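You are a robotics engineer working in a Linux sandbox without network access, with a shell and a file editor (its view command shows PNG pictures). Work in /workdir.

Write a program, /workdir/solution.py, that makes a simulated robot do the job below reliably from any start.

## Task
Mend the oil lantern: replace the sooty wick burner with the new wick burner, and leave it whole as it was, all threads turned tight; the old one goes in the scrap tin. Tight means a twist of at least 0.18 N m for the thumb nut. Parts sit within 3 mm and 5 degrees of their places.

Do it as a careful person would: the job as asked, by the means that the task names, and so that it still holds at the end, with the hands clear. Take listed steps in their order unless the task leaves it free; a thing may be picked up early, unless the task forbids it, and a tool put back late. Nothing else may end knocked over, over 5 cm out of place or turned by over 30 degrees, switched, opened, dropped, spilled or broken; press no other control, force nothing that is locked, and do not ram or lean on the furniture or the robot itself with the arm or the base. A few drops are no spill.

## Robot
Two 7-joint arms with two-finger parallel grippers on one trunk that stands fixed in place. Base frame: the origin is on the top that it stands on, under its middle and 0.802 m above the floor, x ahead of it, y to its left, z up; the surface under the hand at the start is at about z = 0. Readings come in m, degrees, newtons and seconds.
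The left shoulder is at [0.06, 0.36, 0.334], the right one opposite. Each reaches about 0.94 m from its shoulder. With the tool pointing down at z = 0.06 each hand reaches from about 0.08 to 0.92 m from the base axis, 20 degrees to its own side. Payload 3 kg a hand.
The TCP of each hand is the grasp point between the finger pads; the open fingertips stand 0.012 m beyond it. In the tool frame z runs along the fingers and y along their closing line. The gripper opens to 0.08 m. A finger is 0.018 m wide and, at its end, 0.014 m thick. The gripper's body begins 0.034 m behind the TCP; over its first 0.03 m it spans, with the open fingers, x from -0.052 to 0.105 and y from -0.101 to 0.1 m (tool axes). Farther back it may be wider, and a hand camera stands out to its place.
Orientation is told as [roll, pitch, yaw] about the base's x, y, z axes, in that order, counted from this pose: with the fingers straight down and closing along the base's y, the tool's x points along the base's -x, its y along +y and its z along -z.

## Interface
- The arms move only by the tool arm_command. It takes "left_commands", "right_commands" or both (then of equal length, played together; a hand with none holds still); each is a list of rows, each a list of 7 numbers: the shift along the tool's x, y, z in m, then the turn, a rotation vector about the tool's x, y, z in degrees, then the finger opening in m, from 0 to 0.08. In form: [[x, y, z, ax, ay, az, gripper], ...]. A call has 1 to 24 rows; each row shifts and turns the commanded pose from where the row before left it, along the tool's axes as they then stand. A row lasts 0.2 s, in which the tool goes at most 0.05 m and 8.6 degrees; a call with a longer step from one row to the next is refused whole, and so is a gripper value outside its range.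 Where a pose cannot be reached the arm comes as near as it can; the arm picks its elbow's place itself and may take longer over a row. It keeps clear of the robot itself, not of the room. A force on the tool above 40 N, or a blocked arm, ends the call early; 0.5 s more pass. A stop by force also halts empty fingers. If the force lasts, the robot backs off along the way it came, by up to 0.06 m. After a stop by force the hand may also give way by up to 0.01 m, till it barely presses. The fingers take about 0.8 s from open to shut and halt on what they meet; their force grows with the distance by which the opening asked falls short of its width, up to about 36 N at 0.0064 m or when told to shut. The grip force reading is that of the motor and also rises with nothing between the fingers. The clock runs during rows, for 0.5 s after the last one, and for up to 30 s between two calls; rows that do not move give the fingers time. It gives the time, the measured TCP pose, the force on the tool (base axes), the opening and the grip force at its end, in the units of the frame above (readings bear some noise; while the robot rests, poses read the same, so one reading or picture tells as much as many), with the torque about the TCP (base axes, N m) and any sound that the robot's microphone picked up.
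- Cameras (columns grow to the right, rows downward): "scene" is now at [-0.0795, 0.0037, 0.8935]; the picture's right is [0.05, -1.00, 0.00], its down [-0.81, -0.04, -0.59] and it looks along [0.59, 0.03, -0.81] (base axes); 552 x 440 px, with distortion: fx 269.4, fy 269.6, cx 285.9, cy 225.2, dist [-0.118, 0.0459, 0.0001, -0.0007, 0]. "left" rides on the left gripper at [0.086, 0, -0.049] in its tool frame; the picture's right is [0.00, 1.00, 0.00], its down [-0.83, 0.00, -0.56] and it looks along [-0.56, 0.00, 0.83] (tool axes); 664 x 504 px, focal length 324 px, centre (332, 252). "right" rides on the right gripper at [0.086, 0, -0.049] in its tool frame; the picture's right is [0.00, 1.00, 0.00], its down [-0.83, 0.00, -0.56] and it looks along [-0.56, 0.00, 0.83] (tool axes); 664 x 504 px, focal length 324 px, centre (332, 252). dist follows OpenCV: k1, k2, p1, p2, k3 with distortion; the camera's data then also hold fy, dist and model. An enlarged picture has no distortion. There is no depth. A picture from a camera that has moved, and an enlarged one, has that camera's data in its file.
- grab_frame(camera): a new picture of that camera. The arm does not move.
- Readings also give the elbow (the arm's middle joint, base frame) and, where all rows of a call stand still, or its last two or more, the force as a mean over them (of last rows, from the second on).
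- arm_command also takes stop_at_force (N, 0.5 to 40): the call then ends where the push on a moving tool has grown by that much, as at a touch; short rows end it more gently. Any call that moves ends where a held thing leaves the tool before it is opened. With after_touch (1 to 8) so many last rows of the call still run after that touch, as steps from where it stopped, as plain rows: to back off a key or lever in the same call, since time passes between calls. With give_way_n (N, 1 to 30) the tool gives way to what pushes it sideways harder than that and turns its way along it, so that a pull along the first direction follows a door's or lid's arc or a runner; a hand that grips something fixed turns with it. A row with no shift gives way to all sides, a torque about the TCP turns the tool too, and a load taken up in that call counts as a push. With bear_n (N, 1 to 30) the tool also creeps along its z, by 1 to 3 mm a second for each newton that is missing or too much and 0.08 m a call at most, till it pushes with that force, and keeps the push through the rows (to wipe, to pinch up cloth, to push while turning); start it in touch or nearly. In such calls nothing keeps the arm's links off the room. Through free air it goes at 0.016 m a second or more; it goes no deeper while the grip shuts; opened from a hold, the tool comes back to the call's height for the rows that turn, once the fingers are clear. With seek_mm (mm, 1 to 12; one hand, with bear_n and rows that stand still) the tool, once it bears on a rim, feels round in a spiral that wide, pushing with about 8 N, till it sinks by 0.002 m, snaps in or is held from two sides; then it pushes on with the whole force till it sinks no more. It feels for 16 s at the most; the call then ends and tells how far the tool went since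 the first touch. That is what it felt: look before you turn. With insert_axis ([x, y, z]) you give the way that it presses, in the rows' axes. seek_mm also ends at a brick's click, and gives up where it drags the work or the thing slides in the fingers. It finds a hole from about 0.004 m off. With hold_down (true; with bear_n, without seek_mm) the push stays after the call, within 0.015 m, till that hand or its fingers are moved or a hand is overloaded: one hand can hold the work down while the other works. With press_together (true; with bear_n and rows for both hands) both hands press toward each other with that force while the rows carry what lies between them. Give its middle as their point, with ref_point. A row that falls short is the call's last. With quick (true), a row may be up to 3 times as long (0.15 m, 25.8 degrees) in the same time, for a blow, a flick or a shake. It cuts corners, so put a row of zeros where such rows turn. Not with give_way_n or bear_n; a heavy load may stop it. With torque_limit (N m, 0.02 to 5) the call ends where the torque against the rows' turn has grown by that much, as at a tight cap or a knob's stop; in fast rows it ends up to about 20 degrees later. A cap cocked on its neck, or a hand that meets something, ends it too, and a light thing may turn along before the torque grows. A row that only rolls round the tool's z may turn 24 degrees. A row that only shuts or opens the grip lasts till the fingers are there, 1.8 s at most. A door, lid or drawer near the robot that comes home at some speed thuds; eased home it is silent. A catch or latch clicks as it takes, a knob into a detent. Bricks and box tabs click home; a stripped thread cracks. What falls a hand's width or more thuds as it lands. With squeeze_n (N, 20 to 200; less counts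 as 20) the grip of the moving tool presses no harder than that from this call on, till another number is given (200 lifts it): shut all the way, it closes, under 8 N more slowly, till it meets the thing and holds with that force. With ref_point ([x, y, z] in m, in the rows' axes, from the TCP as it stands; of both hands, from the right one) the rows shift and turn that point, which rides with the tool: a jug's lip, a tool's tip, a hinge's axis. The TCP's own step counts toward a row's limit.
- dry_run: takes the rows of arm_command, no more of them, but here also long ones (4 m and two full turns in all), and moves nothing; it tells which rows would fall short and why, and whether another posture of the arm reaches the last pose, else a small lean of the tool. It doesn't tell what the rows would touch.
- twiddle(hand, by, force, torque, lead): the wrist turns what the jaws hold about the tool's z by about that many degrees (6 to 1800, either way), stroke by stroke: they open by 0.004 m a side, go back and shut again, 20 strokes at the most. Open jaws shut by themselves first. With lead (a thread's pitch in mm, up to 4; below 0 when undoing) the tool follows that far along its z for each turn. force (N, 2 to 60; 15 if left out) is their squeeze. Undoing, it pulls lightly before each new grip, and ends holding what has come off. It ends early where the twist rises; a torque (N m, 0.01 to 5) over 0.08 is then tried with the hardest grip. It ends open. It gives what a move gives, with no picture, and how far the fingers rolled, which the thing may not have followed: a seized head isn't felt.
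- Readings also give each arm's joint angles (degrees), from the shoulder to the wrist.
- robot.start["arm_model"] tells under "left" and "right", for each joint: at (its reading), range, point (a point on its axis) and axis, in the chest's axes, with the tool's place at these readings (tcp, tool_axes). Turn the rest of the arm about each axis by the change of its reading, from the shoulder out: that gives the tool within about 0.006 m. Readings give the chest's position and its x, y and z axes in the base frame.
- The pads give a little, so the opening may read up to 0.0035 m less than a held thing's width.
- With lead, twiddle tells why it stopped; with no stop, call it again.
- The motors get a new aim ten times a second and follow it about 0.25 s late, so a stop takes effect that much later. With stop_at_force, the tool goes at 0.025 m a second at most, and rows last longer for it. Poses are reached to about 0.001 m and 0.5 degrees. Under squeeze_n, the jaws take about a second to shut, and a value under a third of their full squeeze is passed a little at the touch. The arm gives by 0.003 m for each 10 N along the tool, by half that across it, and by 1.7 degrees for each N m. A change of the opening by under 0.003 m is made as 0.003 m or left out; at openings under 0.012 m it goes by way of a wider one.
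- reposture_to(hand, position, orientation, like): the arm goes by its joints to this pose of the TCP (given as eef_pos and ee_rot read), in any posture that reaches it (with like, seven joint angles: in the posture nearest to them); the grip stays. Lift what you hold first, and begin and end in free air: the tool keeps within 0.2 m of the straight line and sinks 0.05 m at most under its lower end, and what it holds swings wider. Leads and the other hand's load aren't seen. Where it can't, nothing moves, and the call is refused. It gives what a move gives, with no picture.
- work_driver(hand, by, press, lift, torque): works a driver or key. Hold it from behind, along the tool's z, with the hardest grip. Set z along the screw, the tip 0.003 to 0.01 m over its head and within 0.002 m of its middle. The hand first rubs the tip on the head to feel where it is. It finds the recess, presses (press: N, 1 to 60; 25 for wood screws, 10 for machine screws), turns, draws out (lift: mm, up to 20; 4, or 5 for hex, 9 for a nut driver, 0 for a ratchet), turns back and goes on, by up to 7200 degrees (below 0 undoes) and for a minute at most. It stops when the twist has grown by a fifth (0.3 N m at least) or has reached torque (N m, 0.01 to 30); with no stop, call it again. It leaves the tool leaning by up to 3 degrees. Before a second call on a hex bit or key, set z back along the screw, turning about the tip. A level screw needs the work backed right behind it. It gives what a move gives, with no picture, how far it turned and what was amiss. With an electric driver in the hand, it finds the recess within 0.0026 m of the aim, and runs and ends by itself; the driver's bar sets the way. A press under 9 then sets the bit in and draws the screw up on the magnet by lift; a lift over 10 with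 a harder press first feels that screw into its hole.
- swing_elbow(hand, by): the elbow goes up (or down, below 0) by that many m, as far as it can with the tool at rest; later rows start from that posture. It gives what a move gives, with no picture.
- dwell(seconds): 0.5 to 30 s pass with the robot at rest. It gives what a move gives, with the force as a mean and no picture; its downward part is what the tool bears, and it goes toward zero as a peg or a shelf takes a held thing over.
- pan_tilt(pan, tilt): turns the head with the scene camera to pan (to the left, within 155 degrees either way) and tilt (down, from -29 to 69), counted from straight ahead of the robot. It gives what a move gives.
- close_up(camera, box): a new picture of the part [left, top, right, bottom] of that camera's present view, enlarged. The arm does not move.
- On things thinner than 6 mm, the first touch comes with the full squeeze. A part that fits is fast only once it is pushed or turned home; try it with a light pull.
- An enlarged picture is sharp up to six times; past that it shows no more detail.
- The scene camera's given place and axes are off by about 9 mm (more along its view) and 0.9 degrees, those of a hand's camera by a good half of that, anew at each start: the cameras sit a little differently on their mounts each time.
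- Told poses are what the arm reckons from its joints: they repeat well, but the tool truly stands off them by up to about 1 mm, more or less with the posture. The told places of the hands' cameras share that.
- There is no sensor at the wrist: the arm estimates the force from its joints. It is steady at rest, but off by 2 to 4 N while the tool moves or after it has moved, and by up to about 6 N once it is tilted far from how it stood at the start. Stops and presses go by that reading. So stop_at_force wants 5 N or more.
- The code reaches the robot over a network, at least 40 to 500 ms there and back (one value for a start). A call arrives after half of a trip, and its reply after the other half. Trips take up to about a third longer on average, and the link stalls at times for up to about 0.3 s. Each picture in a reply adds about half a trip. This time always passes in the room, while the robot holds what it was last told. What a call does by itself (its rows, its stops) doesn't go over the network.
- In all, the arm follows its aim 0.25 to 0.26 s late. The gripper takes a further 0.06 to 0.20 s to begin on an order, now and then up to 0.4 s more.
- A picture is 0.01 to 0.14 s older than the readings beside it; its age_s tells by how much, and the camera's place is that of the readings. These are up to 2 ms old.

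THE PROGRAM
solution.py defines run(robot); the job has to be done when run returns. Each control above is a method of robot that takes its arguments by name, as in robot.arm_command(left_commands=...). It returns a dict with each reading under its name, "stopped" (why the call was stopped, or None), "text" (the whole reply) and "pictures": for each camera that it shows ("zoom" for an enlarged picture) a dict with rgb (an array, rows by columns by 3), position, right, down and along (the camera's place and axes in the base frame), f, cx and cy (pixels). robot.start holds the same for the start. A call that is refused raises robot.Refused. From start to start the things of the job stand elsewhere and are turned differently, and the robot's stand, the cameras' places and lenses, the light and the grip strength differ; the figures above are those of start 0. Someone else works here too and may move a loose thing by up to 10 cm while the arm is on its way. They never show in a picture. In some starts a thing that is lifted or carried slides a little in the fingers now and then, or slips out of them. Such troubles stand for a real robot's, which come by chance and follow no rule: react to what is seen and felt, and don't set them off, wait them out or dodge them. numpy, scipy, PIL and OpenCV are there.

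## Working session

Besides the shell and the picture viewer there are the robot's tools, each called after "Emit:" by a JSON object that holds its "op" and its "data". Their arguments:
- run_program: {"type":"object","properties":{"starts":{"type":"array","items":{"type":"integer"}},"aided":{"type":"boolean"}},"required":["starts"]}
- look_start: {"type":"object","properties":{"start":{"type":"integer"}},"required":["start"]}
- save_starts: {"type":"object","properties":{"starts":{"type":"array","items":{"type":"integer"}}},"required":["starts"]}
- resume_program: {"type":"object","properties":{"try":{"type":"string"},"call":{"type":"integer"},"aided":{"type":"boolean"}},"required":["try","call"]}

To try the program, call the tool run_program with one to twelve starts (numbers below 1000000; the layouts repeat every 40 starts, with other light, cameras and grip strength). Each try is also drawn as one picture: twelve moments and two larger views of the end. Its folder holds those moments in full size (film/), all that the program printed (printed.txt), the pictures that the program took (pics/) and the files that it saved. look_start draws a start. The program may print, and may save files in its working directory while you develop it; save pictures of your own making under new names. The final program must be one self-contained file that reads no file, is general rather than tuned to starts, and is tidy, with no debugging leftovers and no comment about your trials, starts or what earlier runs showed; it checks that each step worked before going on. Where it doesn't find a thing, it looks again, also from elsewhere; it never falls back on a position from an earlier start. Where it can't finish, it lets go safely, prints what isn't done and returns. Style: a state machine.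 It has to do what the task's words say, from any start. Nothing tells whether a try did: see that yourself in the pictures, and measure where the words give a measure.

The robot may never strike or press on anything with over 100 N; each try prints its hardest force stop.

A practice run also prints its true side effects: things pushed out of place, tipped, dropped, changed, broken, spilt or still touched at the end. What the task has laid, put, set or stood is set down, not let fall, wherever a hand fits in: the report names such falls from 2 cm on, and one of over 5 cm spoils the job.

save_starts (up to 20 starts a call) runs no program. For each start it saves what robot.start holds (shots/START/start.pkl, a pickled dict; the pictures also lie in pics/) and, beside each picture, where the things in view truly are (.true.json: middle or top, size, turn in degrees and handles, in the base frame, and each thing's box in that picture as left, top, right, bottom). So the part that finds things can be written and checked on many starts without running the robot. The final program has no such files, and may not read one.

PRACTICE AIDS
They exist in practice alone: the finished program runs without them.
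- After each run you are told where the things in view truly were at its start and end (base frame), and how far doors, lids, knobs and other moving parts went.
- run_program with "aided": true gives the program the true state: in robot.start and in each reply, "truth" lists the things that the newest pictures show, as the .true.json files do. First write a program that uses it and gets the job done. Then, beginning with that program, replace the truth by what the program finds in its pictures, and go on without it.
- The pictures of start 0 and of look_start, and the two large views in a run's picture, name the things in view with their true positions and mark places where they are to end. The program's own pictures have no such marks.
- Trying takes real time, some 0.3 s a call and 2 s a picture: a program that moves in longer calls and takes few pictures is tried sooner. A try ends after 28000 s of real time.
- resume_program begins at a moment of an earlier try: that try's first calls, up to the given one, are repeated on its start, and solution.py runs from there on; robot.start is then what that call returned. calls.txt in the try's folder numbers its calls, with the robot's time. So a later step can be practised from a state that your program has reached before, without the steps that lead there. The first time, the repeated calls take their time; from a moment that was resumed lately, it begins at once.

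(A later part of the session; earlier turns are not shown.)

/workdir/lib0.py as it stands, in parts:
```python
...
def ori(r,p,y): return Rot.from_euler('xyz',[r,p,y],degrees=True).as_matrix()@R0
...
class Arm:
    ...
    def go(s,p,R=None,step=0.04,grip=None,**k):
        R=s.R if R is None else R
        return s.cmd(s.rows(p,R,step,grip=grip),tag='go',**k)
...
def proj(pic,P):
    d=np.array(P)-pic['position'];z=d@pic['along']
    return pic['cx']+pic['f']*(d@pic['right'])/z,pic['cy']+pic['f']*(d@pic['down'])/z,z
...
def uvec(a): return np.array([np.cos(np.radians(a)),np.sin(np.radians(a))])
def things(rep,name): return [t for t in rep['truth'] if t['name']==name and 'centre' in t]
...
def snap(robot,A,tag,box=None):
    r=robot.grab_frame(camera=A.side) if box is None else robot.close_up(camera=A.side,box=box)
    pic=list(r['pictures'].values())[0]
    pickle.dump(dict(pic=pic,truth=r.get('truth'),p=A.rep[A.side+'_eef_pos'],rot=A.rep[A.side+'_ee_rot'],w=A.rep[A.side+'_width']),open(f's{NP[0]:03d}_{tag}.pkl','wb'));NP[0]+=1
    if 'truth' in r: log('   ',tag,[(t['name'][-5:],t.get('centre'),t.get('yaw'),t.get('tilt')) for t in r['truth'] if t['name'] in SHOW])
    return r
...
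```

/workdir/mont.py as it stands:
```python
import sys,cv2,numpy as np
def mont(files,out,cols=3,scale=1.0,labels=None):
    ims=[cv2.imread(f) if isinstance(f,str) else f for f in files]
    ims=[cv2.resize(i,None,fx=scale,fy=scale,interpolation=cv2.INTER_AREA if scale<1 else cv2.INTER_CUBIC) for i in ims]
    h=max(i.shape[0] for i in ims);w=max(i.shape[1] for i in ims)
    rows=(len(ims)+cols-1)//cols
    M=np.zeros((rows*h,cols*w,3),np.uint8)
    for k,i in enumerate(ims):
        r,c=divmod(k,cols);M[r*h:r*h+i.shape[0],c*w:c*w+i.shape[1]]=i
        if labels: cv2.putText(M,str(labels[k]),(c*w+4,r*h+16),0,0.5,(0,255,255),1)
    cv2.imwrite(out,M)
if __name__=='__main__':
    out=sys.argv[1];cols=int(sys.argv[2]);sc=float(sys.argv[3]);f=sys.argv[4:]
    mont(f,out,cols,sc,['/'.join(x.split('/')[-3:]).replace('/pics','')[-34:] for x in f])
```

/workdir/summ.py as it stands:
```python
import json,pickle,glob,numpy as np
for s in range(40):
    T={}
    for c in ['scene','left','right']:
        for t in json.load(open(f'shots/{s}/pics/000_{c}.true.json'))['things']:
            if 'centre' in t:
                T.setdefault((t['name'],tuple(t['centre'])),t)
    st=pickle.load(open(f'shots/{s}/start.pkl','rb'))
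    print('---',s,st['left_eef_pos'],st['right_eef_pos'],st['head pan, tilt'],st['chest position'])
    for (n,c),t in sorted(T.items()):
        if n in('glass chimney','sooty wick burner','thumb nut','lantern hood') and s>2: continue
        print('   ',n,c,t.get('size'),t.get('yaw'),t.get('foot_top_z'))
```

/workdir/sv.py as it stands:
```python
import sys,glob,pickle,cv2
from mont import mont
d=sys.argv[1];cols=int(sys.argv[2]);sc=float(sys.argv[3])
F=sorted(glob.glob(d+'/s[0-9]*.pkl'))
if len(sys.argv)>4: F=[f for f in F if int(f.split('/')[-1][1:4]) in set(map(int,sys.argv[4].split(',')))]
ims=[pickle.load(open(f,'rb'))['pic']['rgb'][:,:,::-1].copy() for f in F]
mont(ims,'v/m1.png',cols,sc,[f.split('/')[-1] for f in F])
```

View /workdir/v/m2.png

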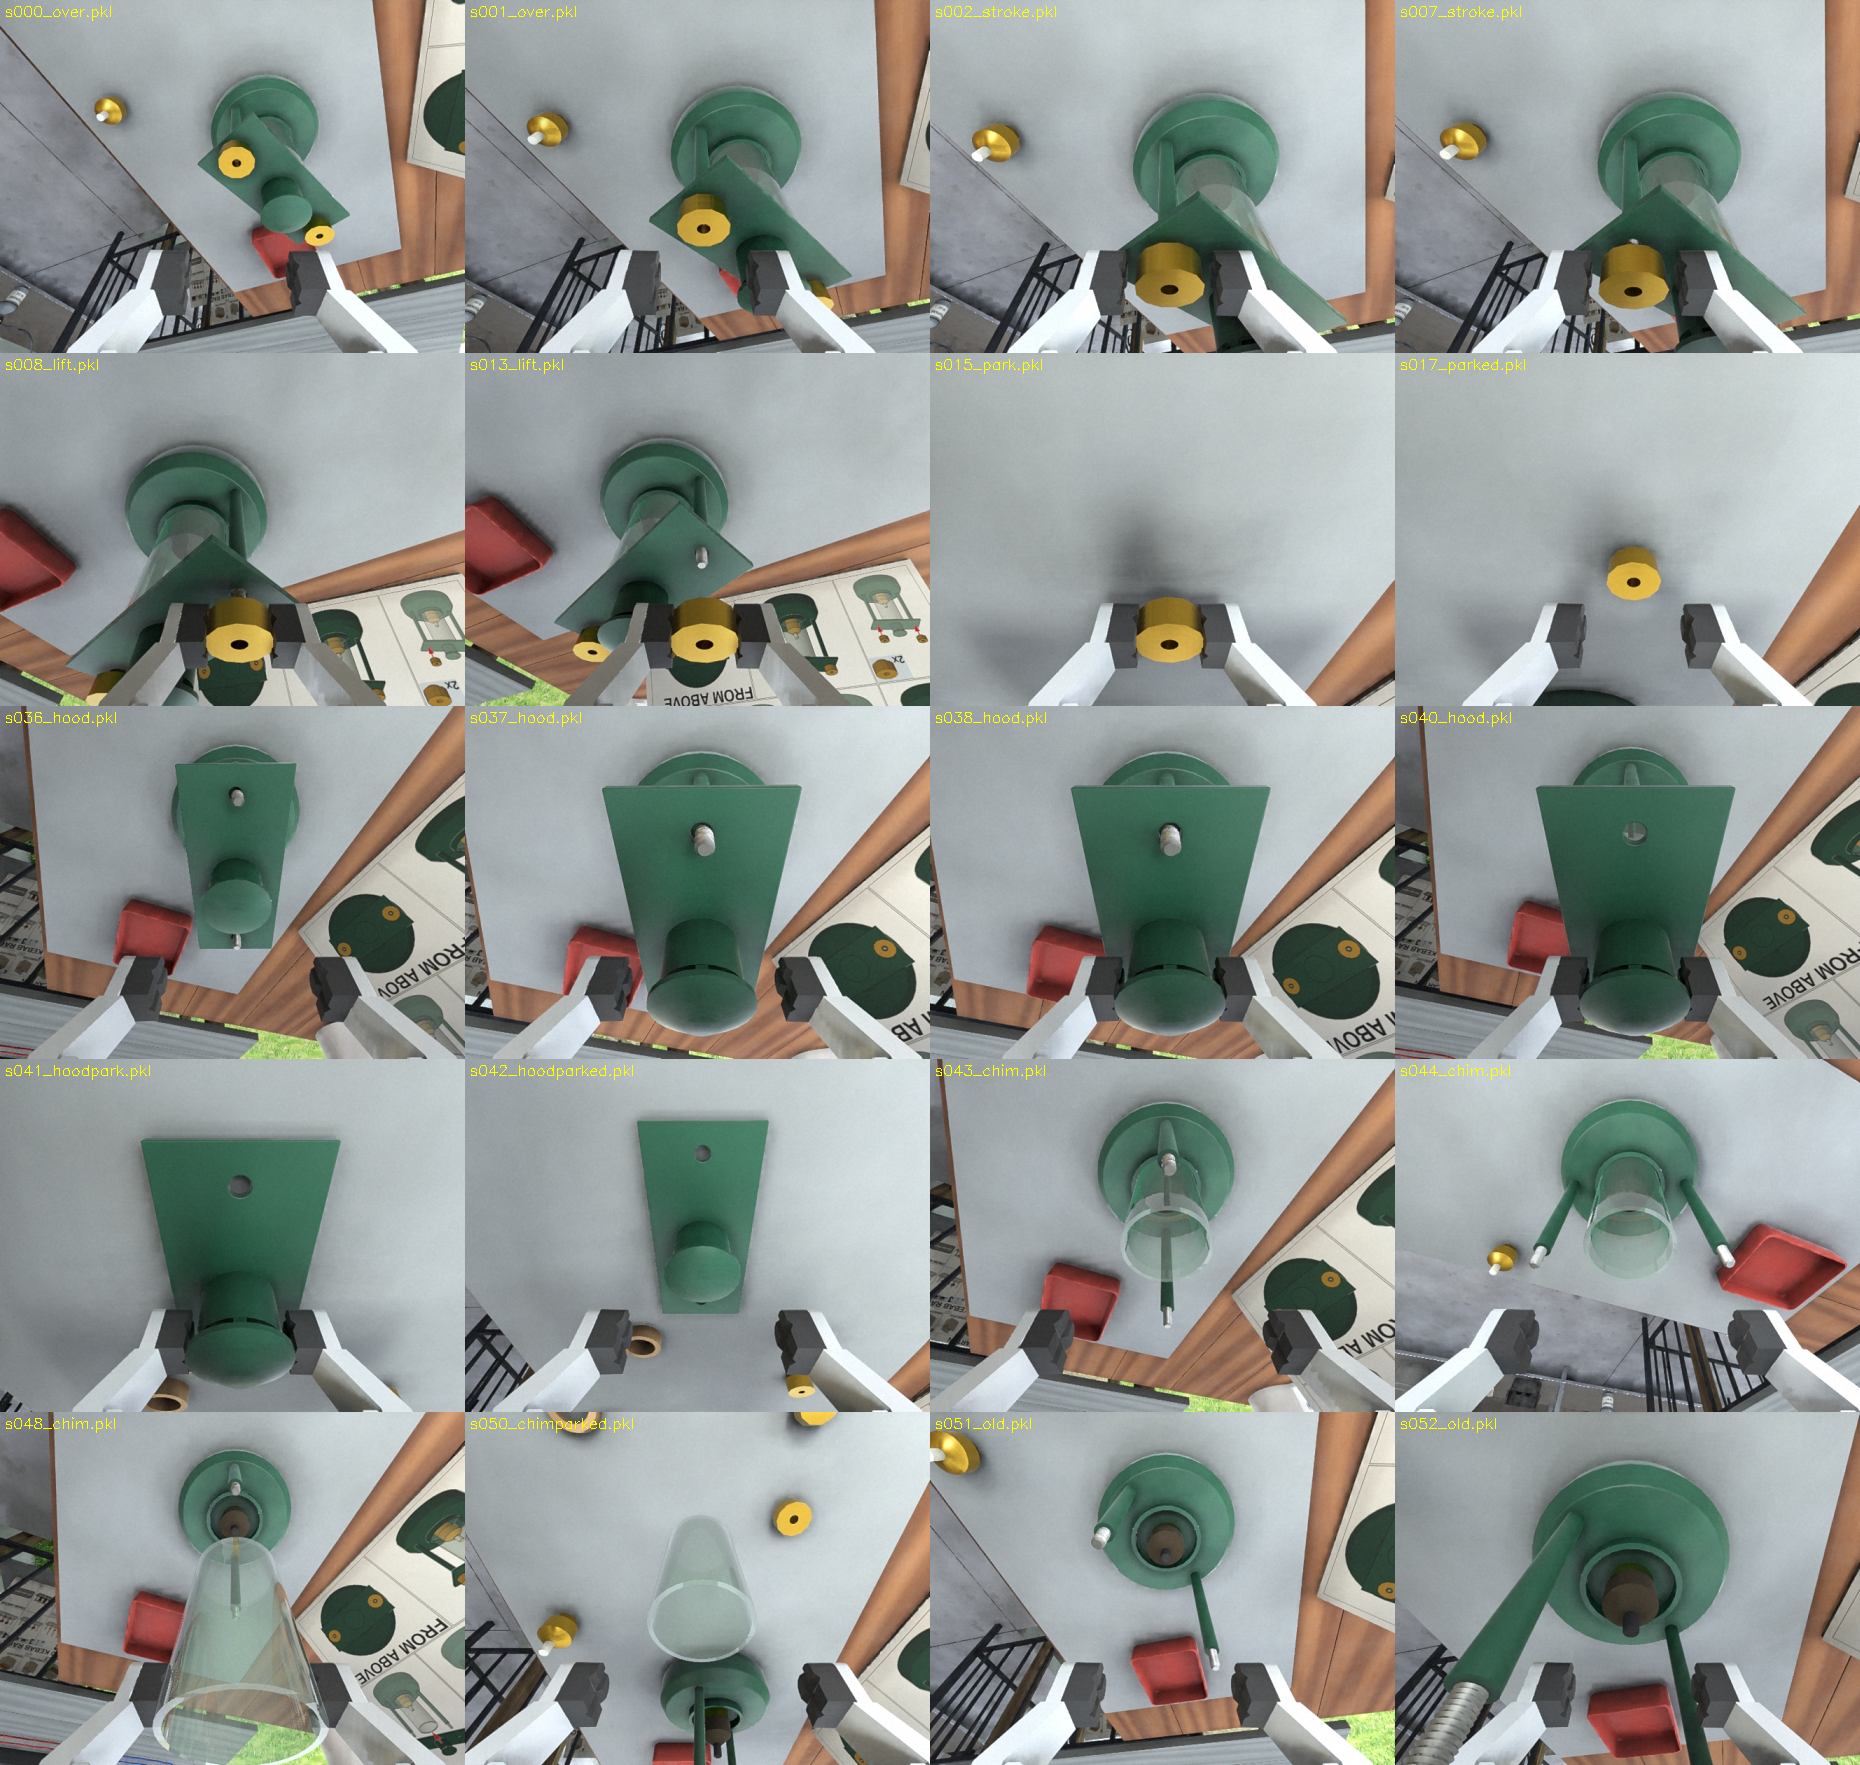

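View /workdir/v/m1.png

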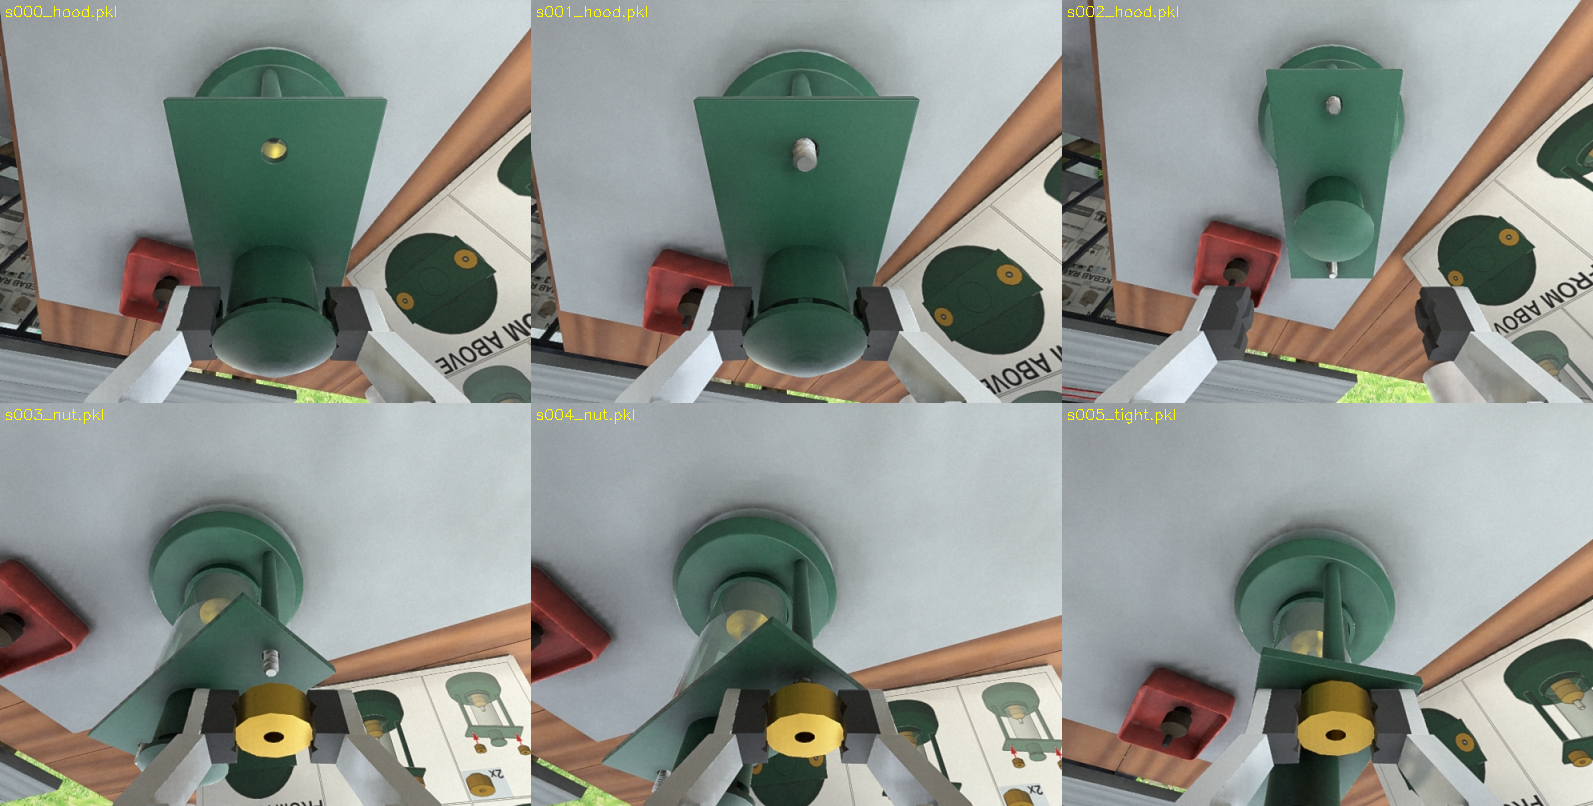

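```bash
cd /workdir && python3 - <<'E'
import pickle,numpy as np,cv2,glob
for f in ['runs/011_start4/s013_lift.pkl','runs/011_start4/s014_liftz.pkl']:
    d=pickle.load(open(f,'rb'));print({k:v for k,v in d['pic'].items() if k!='rgb'},d['p'],d['rot'],d['pic']['rgb'].shape)
from mont import mont
ims=[]
for s in range(40):
    d=pickle.load(open(f'shots/{s}/start.pkl','rb'))
    p=d['pictures']['right'];im=p['rgb'];ims.append(im[:,:,::-1].copy())
    g=im[:250].reshape(-1,3).astype(float);sat=(g.max(1)-g.min(1))/(g.max(1)+1)
    m=(sat<0.25)&(g.max(1)>90)
    res=im.astype(float)-cv2.GaussianBlur(im.astype(float),(0,0),2)
    print(s,p['f'],p['cx'],p['cy'],np.median(g[m],0),np.round(1.48*np.median(np.abs(res[:250].reshape(-1,3)[m]),0),2))
mont(ims,'v/m1.png',8,0.35,list(range(40)))
E
```

```text
{'position': array([ 0.6458, -0.1661,  0.2556]), 'right': array([-0.4362, -0.8999,  0.0045]), 'down': array([-0.7452,  0.364 ,  0.5587]), 'along': array([-0.5044,  0.2402, -0.8294]), 'f': 323.6, 'cx': 332.0, 'cy': 252.0, 'age_s': 0.038} [0.5695, -0.1292, 0.2059] [0.3, 0.3, 154.1] (504, 664, 3)
{'position': array([ 0.6458, -0.166 ,  0.2556]), 'right': array([-0.436 , -0.9   ,  0.0044]), 'down': array([-0.7454,  0.3639,  0.5585]), 'along': array([-0.5043,  0.2402, -0.8295]), 'f': 703.1, 'cx': 332.0, 'cy': 69.5, 'age_s': 0.025} [0.5695, -0.1292, 0.2059] [0.3, 0.3, 154.1] (504, 664, 3)
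0 323.6 332.0 252.0 [189. 190. 188.] [1.1  1.11 1.11]
1 323.6 332.0 252.0 [182. 185. 186.] [1.61 1.63 1.63]
2 323.6 332.0 252.0 [223. 217. 208.] [1.41 1.52 1.53]
3 323.6 332.0 252.0 [180. 178. 171.] [2.12 2.12 2.14]
4 323.6 332.0 252.0 [184. 192. 195.] [2.02 2.02 2.05]
5 323.6 332.0 252.0 [159. 161. 156.] [0.78 0.78 0.78]
6 323.6 332.0 252.0 [183. 185. 186.] [0.84 0.85 0.84]
7 323.6 332.0 252.0 [166. 170. 174.] [0.75 0.75 0.75]
8 323.6 332.0 252.0 [166. 169. 168.] [1.02 1.03 1.01]
9 323.6 332.0 252.0 [184. 190. 187.] [1.95 1.98 1.98]
10 323.6 332.0 252.0 [192. 197. 203.] [1.46 1.46 1.46]
11 323.6 332.0 252.0 [193. 197. 197.] [1.18 1.18 1.19]
12 323.6 332.0 252.0 [163. 163. 160.] [1.51 1.51 1.52]
13 323.6 332.0 252.0 [158. 171. 177.] [0.84 0.85 0.85]
14 323.6 332.0 252.0 [189. 196. 195.] [2.29 2.3  2.3 ]
15 323.6 332.0 252.0 [191. 192. 194.] [1.71 1.72 1.73]
16 323.6 332.0 252.0 [171. 171. 169.] [1.23 1.24 1.24]
17 323.6 332.0 252.0 [159. 168. 174.] [1.12 1.15 1.15]
18 323.6 332.0 252.0 [171. 175. 175.] [1.3  1.31 1.32]
19 323.6 332.0 252.0 [188. 194. 197.] [0.82 0.83 0.82]
20 323.6 332.0 252.0 [171. 176. 176.] [2.16 2.19 2.21]
21 323.6 332.0 252.0 [160. 156. 152.] [0.77 0.77 0.77]
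22 323.6 332.0 252.0 [185. 185. 181.] [0.97 0.97 0.96]
23 323.6 332.0 252.0 [198. 201. 197.] [1.21 1.21 1.22]
24 323.6 332.0 252.0 [208. 204. 195.] [1.18 1.24 1.25]
25 323.6 332.0 252.0 [156. 161. 163.] [2.28 2.29 2.29]
26 323.6 332.0 252.0 [158. 170. 176.] [2.23 2.23 2.25]
27 323.6 332.0 252.0 [213. 224. 225.] [1.53 1.41 1.37]
28 323.6 332.0 252.0 [190. 190. 187.] [0.87 0.87 0.86]
29 323.6 332.0 252.0 [182. 185. 184.] [2.43 2.45 2.46]
30 323.6 332.0 252.0 [191. 185. 176.] [1.45 1.46 1.46]
31 323.6 332.0 252.0 [169. 171. 171.] [1.38 1.39 1.39]
32 323.6 332.0 252.0 [192. 191. 188.] [1.33 1.34 1.33]
33 323.6 332.0 252.0 [187. 196. 202.] [2.17 2.21 2.22]
34 323.6 332.0 252.0 [211. 203. 197.] [1.1  1.11 1.11]
35 323.6 332.0 252.0 [204. 204. 206.] [1.89 1.91 1.91]
36 323.6 332.0 252.0 [189. 194. 192.] [2.45 2.47 2.47]
37 323.6 332.0 252.0 [206. 209. 208.] [1. 1. 1.]
38 323.6 332.0 252.0 [185. 178. 173.] [0.86 0.86 0.86]
39 323.6 332.0 252.0 [183. 191. 191.] [1.7  1.73 1.72]
```

View /workdir/v/m1.png

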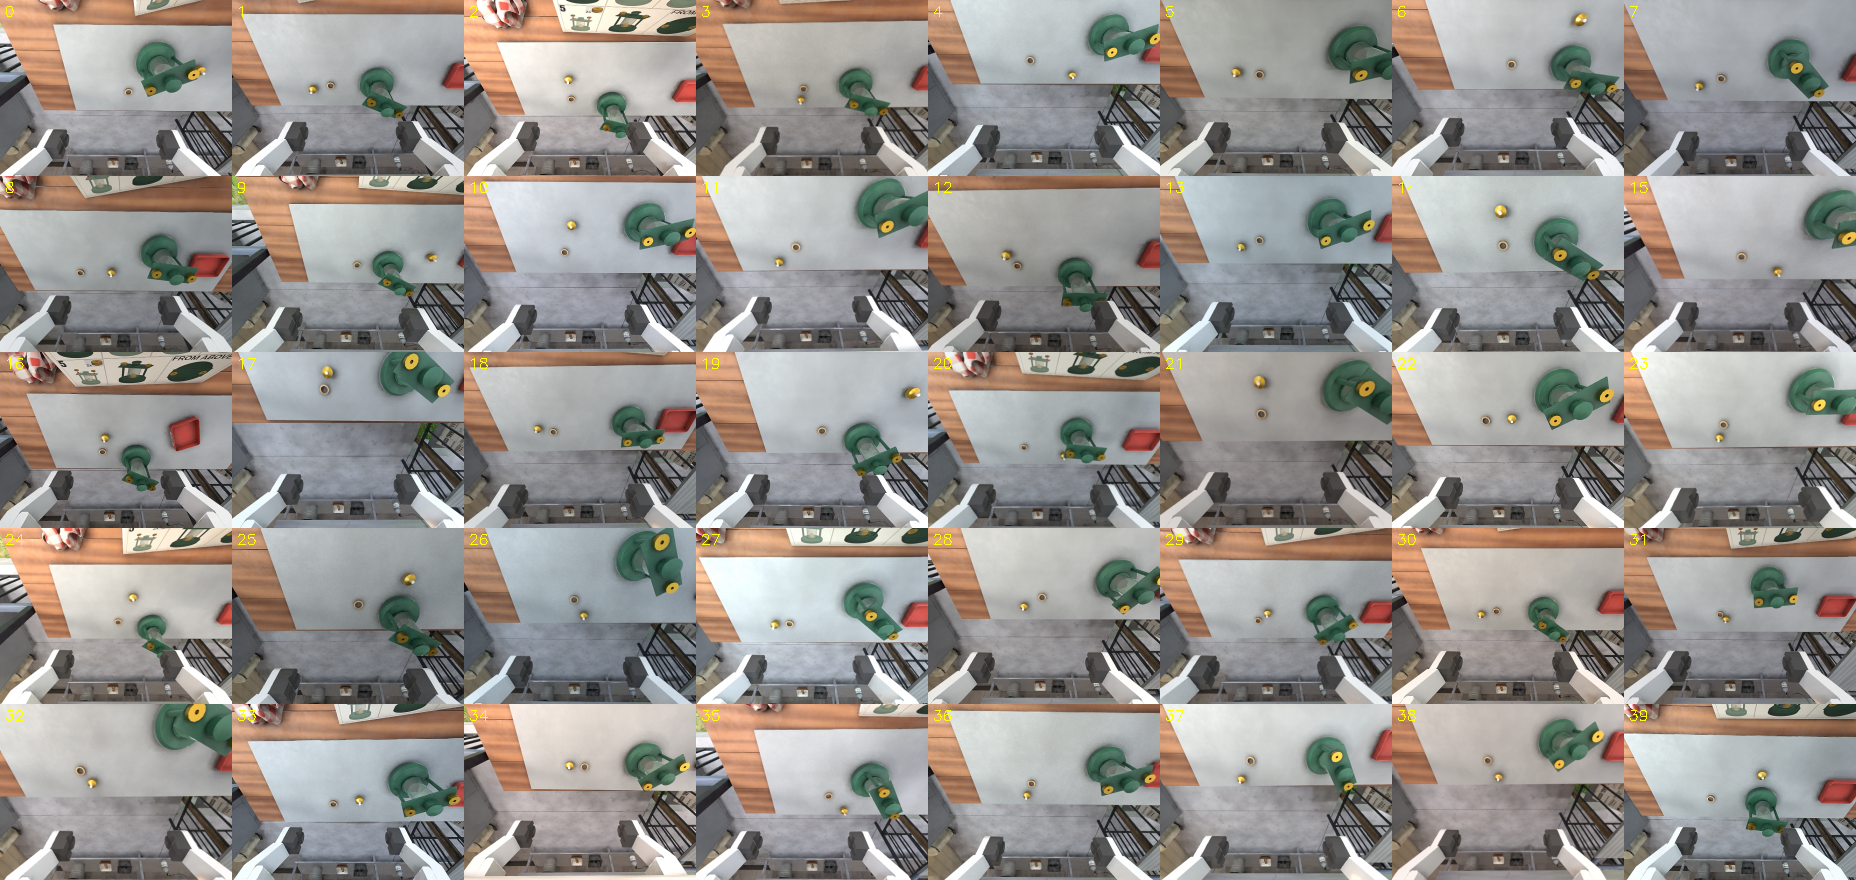

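```bash
cd /workdir && cat > cues.py <<'E'
import pickle,numpy as np,cv2,glob,sys
from mont import mont
def ramp(x,a,b): return np.clip((x-a)/(b-a),0,1)
def wb(rgb):
    g=rgb[:340].reshape(-1,3).astype(np.float32);mx=g.max(1);sat=(mx-g.min(1))/(mx+1)
    m=(sat<0.2)&(mx>110)&(mx<250)
    return np.median(g[m],0)
F=['runs/011_start4/s007_stroke.pkl','runs/011_start4/s008_lift.pkl','runs/012_start4/s008_ins.pkl','runs/011_start4/s050_chimparked.pkl','runs/017_start2/s008_cal.pkl','runs/017_start26/s005_cal.pkl']
ims=[]
for f in F:
    rgb=pickle.load(open(f,'rb'))['pic']['rgb'];w=wb(rgb);im=rgb/w
    im=im.astype(np.float32);r,g,b=im[...,0],im[...,1],im[...,2];v=im.max(2)+0.08
    hsv=cv2.cvtColor(im,cv2.COLOR_RGB2HSV)
    gold=(np.minimum(g-b-0.5*(r-g),r-b))/v
    green=(g-np.maximum(r,b*0.9))/v
    tint=(2*g-r-b)/v
    t=lambda x:cv2.cvtColor((np.clip(x,0,1)*255).astype(np.uint8),cv2.COLOR_GRAY2BGR)
    ims+=[rgb[:,:,::-1].copy(),t(gold/0.5),t(green/0.4),t(0.3+tint*6)]
mont(ims,'v/m1.png',4,0.65)
E
python3 cues.py
```

```text
(no output)
```

View /workdir/v/m1.png

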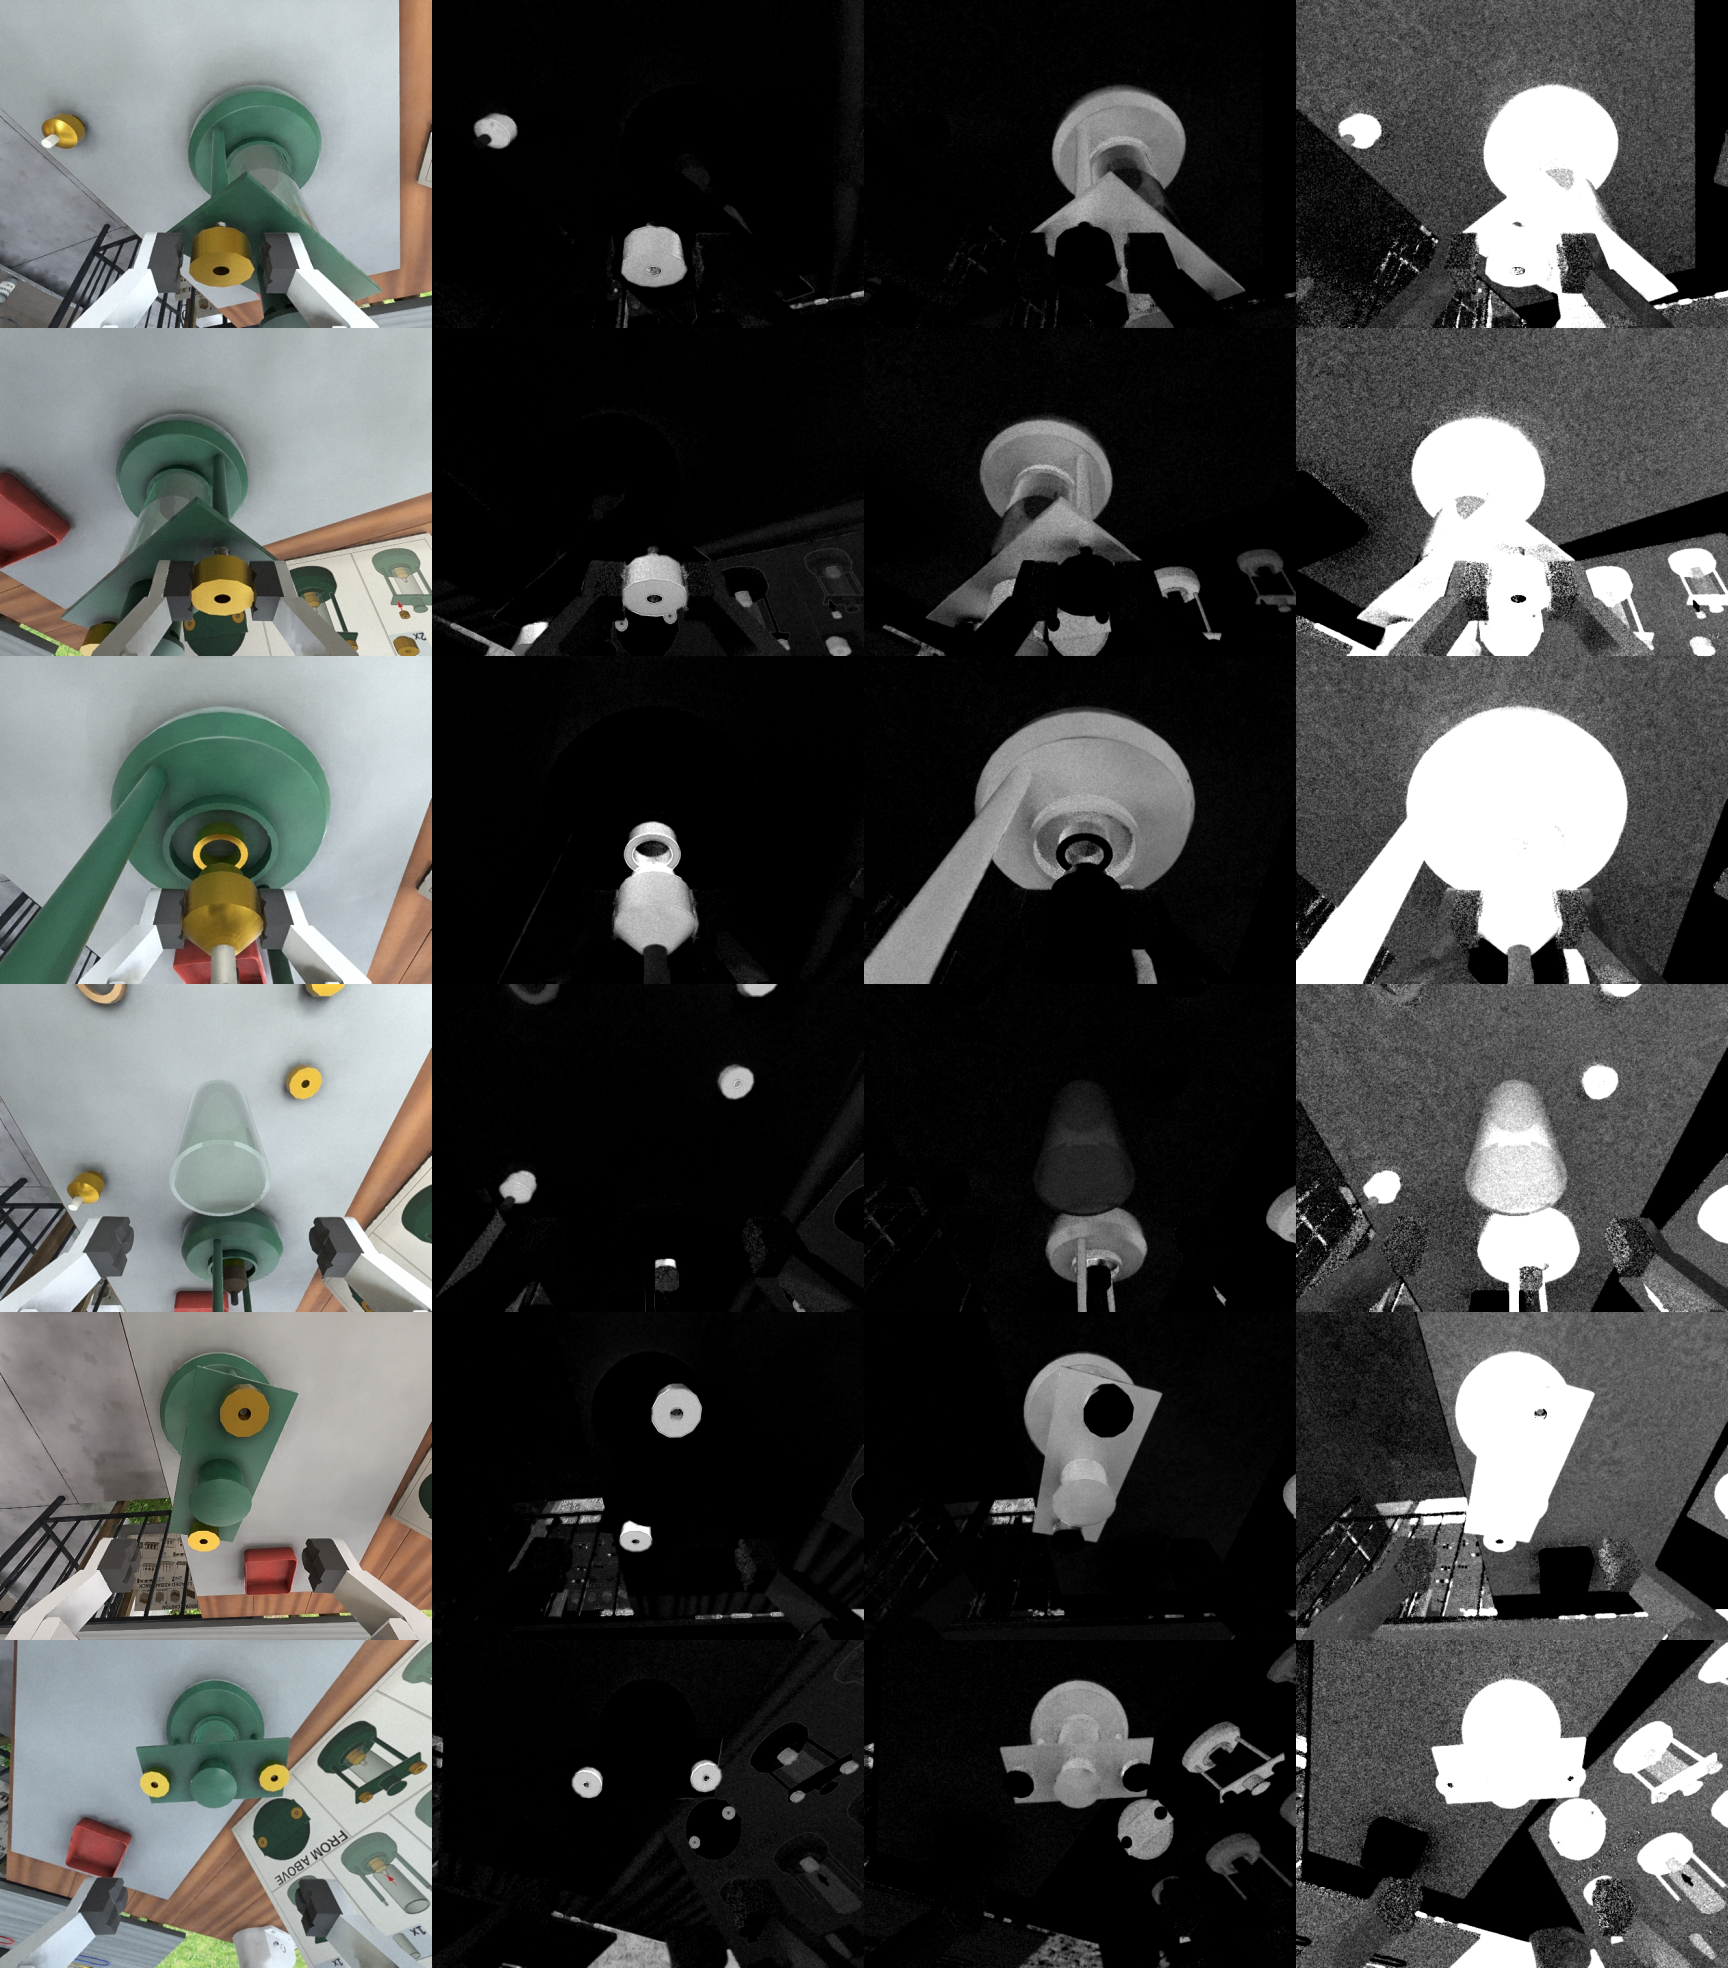

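```bash
cd /workdir && cat > e2.py <<'E'
def zoom(robot,A,tag,P,size):
    pic=robot.grab_frame(camera='right')['pictures']['right']
    u,v,z=proj(pic,P);h=max(pic['f']*size/z,42);w=h*664/504
    u=np.clip(u,w,664-w);v=np.clip(v,h,504-h)
    snap(robot,A,tag,[int(u-w),int(v-h),int(u+w),int(v+h)])
def run(robot):
    A=Arm(robot,'right');L=Arm(robot,'left')
    L.go([0.42,0.47,0.42],ori(0,0,0))
    b=things(robot.start,'lantern base')[0];c=np.array(b['centre'][:2]);th=b['yaw'];u=uvec(th)
    nb=np.array(things(robot.start,'new wick burner')[0]['centre'])
    A.go([0.47,-0.15,0.42],ori(0,0,0));snap(robot,A,'survey')
    for z,yaws in ((0.285,(-30,45,120,195)),(0.225,(160,85,10))):
        for yaw in yaws:
            A.go([*c,z],ori(0,0,yaw));snap(robot,A,'cal')
    A.go([*c,0.3],ori(0,0,10))
    for yaw in (th-90,th-45):
        for z in (0.2,0.11):
            A.go([*(c-0.2*uvec(yaw)),0.3],ori(0,0,yaw))
            A.go([*(c-0.15*uvec(yaw)),z],ori(0,0,yaw)@Rot.from_euler('y',0,degrees=True).as_matrix())
            snap(robot,A,'side')
            zoom(robot,A,'base',[*c,0.04],0.06)
            zoom(robot,A,'top',[*c,0.165],0.05)
        A.go([*(c-0.2*uvec(yaw)),0.3],ori(0,0,yaw))
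    A.go([*(nb[:2]-0.0*uvec(0)),0.3],ori(0,0,-20))
    for d,z in ((0.0,0.12),(0.0,0.07),(0.04,0.04)):
        A.go([*(nb[:2]-d*uvec(-20)),z],ori(0,0,-20));zoom(robot,A,'new',nb,0.035)
    A.go([*(nb[:2]-0.04*uvec(-20)),0.3],ori(0,0,-20))
E
cat lib0.py e2.py > solution.py; python3 summ.py 2>/dev/null | head -45
```

```text
--- 0 [0.6017, 0.1444, 0.4132] [0.5035, -0.3572, 0.3597] [2.7, 54.0] [-0.0001, -0.0, 0.3339]
    glass chimney (0.559, -0.218, 0.1) [0.056, 0.054, 0.1] 117.0 [0.05, 0.15]
    lantern base (0.559, -0.218, 0.088) [0.136, 0.136, 0.156] 117.0 [0.01, 0.166]
    lantern hood (0.559, -0.218, 0.17) [0.132, 0.058, 0.038] 117.0 [0.151, 0.189]
    lantern leaflet (0.286, -0.114, 0.133) [0.42, 0.193, 0.265] 102.0 [0.0, 0.265]
    new wick burner (0.59, -0.05, 0.033) [0.032, 0.032, 0.046] -142.0 [0.01, 0.056]
    scrap tin (0.647, 0.228, 0.025) [0.13, 0.1, 0.03] 90.0 [0.01, 0.04]
    sooty wick burner (0.559, -0.218, 0.073) [0.032, 0.032, 0.046] 117.0 [0.05, 0.096]
    tea towel (0.302, -0.529, 0.023) None None None
    thumb nut (0.535, -0.172, 0.163) [0.026, 0.024, 0.015] 117.0 [0.155, 0.17]
    thumb nut (0.583, -0.264, 0.163) [0.026, 0.024, 0.015] 117.0 [0.155, 0.17]
--- 1 [0.5725, 0.1027, 0.3266] [0.5298, -0.2895, 0.3637] [-10.6, 44.6] [0.0002, -0.0001, 0.334]
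    glass chimney (0.691, -0.18, 0.1) [0.056, 0.054, 0.1] 62.0 [0.05, 0.15]
    grey work board (0.639, -0.166, 0.01) [0.9, 0.37, 0.02] 89.0 [0.0, 0.02]
    lantern base (0.691, -0.18, 0.088) [0.136, 0.136, 0.156] 62.0 [0.01, 0.166]
    lantern hood (0.691, -0.18, 0.17) [0.132, 0.058, 0.038] 62.0 [0.151, 0.19]
    lantern leaflet (0.301, -0.24, 0.133) [0.42, 0.193, 0.265] 98.0 [0.0, 0.265]
    new wick burner (0.713, -0.441, 0.033) [0.032, 0.032, 0.046] 78.0 [0.01, 0.056]
    scrap tin (0.657, 0.163, 0.025) [0.13, 0.1, 0.03] 89.0 [0.01, 0.04]
    sooty wick burner (0.691, -0.18, 0.073) [0.032, 0.032, 0.046] 62.0 [0.05, 0.096]
    thumb nut (0.667, -0.226, 0.163) [0.026, 0.024, 0.015] 62.0 [0.155, 0.17]
    thumb nut (0.716, -0.134, 0.163) [0.026, 0.024, 0.015] 62.0 [0.155, 0.17]
--- 2 [0.5777, 0.1347, 0.3646] [0.4506, -0.2742, 0.3714] [1.1, 48.6] [0.0001, -0.0, 0.334]
    glass chimney (0.734, -0.133, 0.1) [0.056, 0.054, 0.1] 72.0 [0.05, 0.15]
    grey work board (0.64, -0.12, 0.01) [0.9, 0.37, 0.02] 90.0 [0.0, 0.02]
    lantern base (0.734, -0.133, 0.088) [0.136, 0.136, 0.156] 72.0 [0.01, 0.166]
    lantern hood (0.734, -0.133, 0.17) [0.132, 0.058, 0.038] 72.0 [0.151, 0.19]
    lantern leaflet (0.334, -0.122, 0.133) [0.42, 0.193, 0.265] 88.0 [0.0, 0.265]
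    new wick burner (0.595, -0.326, 0.033) [0.032, 0.032, 0.046] 41.0 [0.01, 0.056]
    scrap tin (0.655, 0.21, 0.025) [0.13, 0.1, 0.03] 90.0 [0.01, 0.04]
    sooty wick burner (0.734, -0.133, 0.073) [0.032, 0.032, 0.046] 72.0 [0.05, 0.096]
    thumb nut (0.718, -0.182, 0.163) [0.026, 0.024, 0.015] 72.0 [0.155, 0.17]
    thumb nut (0.75, -0.083, 0.163) [0.026, 0.024, 0.015] 72.0 [0.155, 0.17]
--- 3 [0.5186, 0.1829, 0.3418] [0.5206, -0.271, 0.373] [-3.3, 48.2] [0.0001, 0.0, 0.3339]
    grey work board (0.635, -0.119, 0.01) [0.9, 0.37, 0.02] 91.0 [0.0, 0.02]
    lantern base (0.676, -0.103, 0.088) [0.136, 0.136, 0.156] 74.0 [0.01, 0.166]
    lantern leaflet (0.299, -0.169, 0.133) [0.42, 0.193, 0.265] 92.0 [0.0, 0.265]
    new wick burner (0.756, -0.332, 0.033) [0.032, 0.032, 0.046] 176.0 [0.01, 0.056]
    scrap tin (0.647, 0.211, 0.025) [0.13, 0.1, 0.03] 91.0 [0.01, 0.04]
--- 4 [0.5466, 0.2105, 0.3729] [0.5608, -0.3085, 0.4324] [-2.8, 51.7] [0.0001, 0.0002, 0.334]
    grey work board (0.583, -0.17, 0.01) [0.9, 0.37, 0.02] 90.0 [0.0, 0.02]
    lantern base (0.553, -0.078, 0.088) [0.136, 0.136, 0.156] 109.0 [0.01, 0.166]
    new wick burner (0.712, -0.188, 0.033) [0.032, 0.032, 0.046] 153.0 [0.01, 0.056]
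    scrap tin (0.597, 0.16, 0.025) [0.13, 0.1, 0.03] 90.0 [0.01, 0.04]
--- 5 [0.6224, 0.2116, 0.3541] [0.5372, -0.2901, 0.3454] [-10.5, 52.1] [0.0, 0.0, 0.3339]
```

Emit:
{"op": "run_program", "data": {"starts": [1], "aided": true}}

```text
start 1: the program ran to its end; ended at 49 s after 59 calls; force stops 0; side effects: none; picture: runs/018_start1/film.png
truly, at the start (base frame, m): lantern base middle [0.691, -0.18, 0.088], turned 62.0 degrees; new wick burner middle [0.713, -0.441, 0.033], turned 78.0 degrees; glass chimney middle [0.691, -0.18, 0.1], turned 62.0 degrees; lantern hood middle [0.691, -0.18, 0.17], turned 62.0 degrees; thumb nut middle [0.667, -0.226, 0.163], turned 62.0 degrees; thumb nut middle [0.716, -0.134, 0.163], turned 62.0 degrees; sooty wick burner middle [0.691, -0.18, 0.073], turned 62.0 degrees; scrap tin top [0.657, 0.163, 0.014], turned 89.0 degrees; scrap tin middle [0.657, 0.163, 0.025], turned 89.0 degrees; lantern leaflet middle [0.301, -0.24, 0.133], turned 98.0 degrees; grey work board middle [0.639, -0.166, 0.01], turned 89.0 degrees
truly, at the end (base frame, m): lantern base middle [0.691, -0.18, 0.088], turned 62.0 degrees; new wick burner middle [0.713, -0.441, 0.033], turned 78.0 degrees; glass chimney middle [0.691, -0.18, 0.1], turned 62.0 degrees; lantern hood middle [0.691, -0.18, 0.17], turned 62.0 degrees; thumb nut middle [0.667, -0.226, 0.163], turned 62.0 degrees; thumb nut middle [0.716, -0.134, 0.163], turned 62.0 degrees; sooty wick burner middle [0.691, -0.18, 0.073], turned 62.0 degrees; scrap tin top [0.657, 0.163, 0.014], turned 89.0 degrees; grey work board middle [0.639, -0.166, 0.01], turned 89.0 degrees
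```

```bash
cd /workdir && ls runs/018_start1 | tr '\n' ' ' && python3 sv.py runs/018_start1 3 1.0 9,10,11,12,18,20,21,22,13
```

```text
calls.txt film film.png log.txt pics printed.txt s000_survey.pkl s001_cal.pkl s002_cal.pkl s003_cal.pkl s004_cal.pkl s005_cal.pkl s006_cal.pkl s007_cal.pkl s008_side.pkl s009_base.pkl s010_top.pkl s011_side.pkl s012_base.pkl s013_top.pkl s014_side.pkl s015_base.pkl s016_top.pkl s017_side.pkl s018_base.pkl s019_top.pkl s020_new.pkl s021_new.pkl s022_new.pkl solution.py 
```

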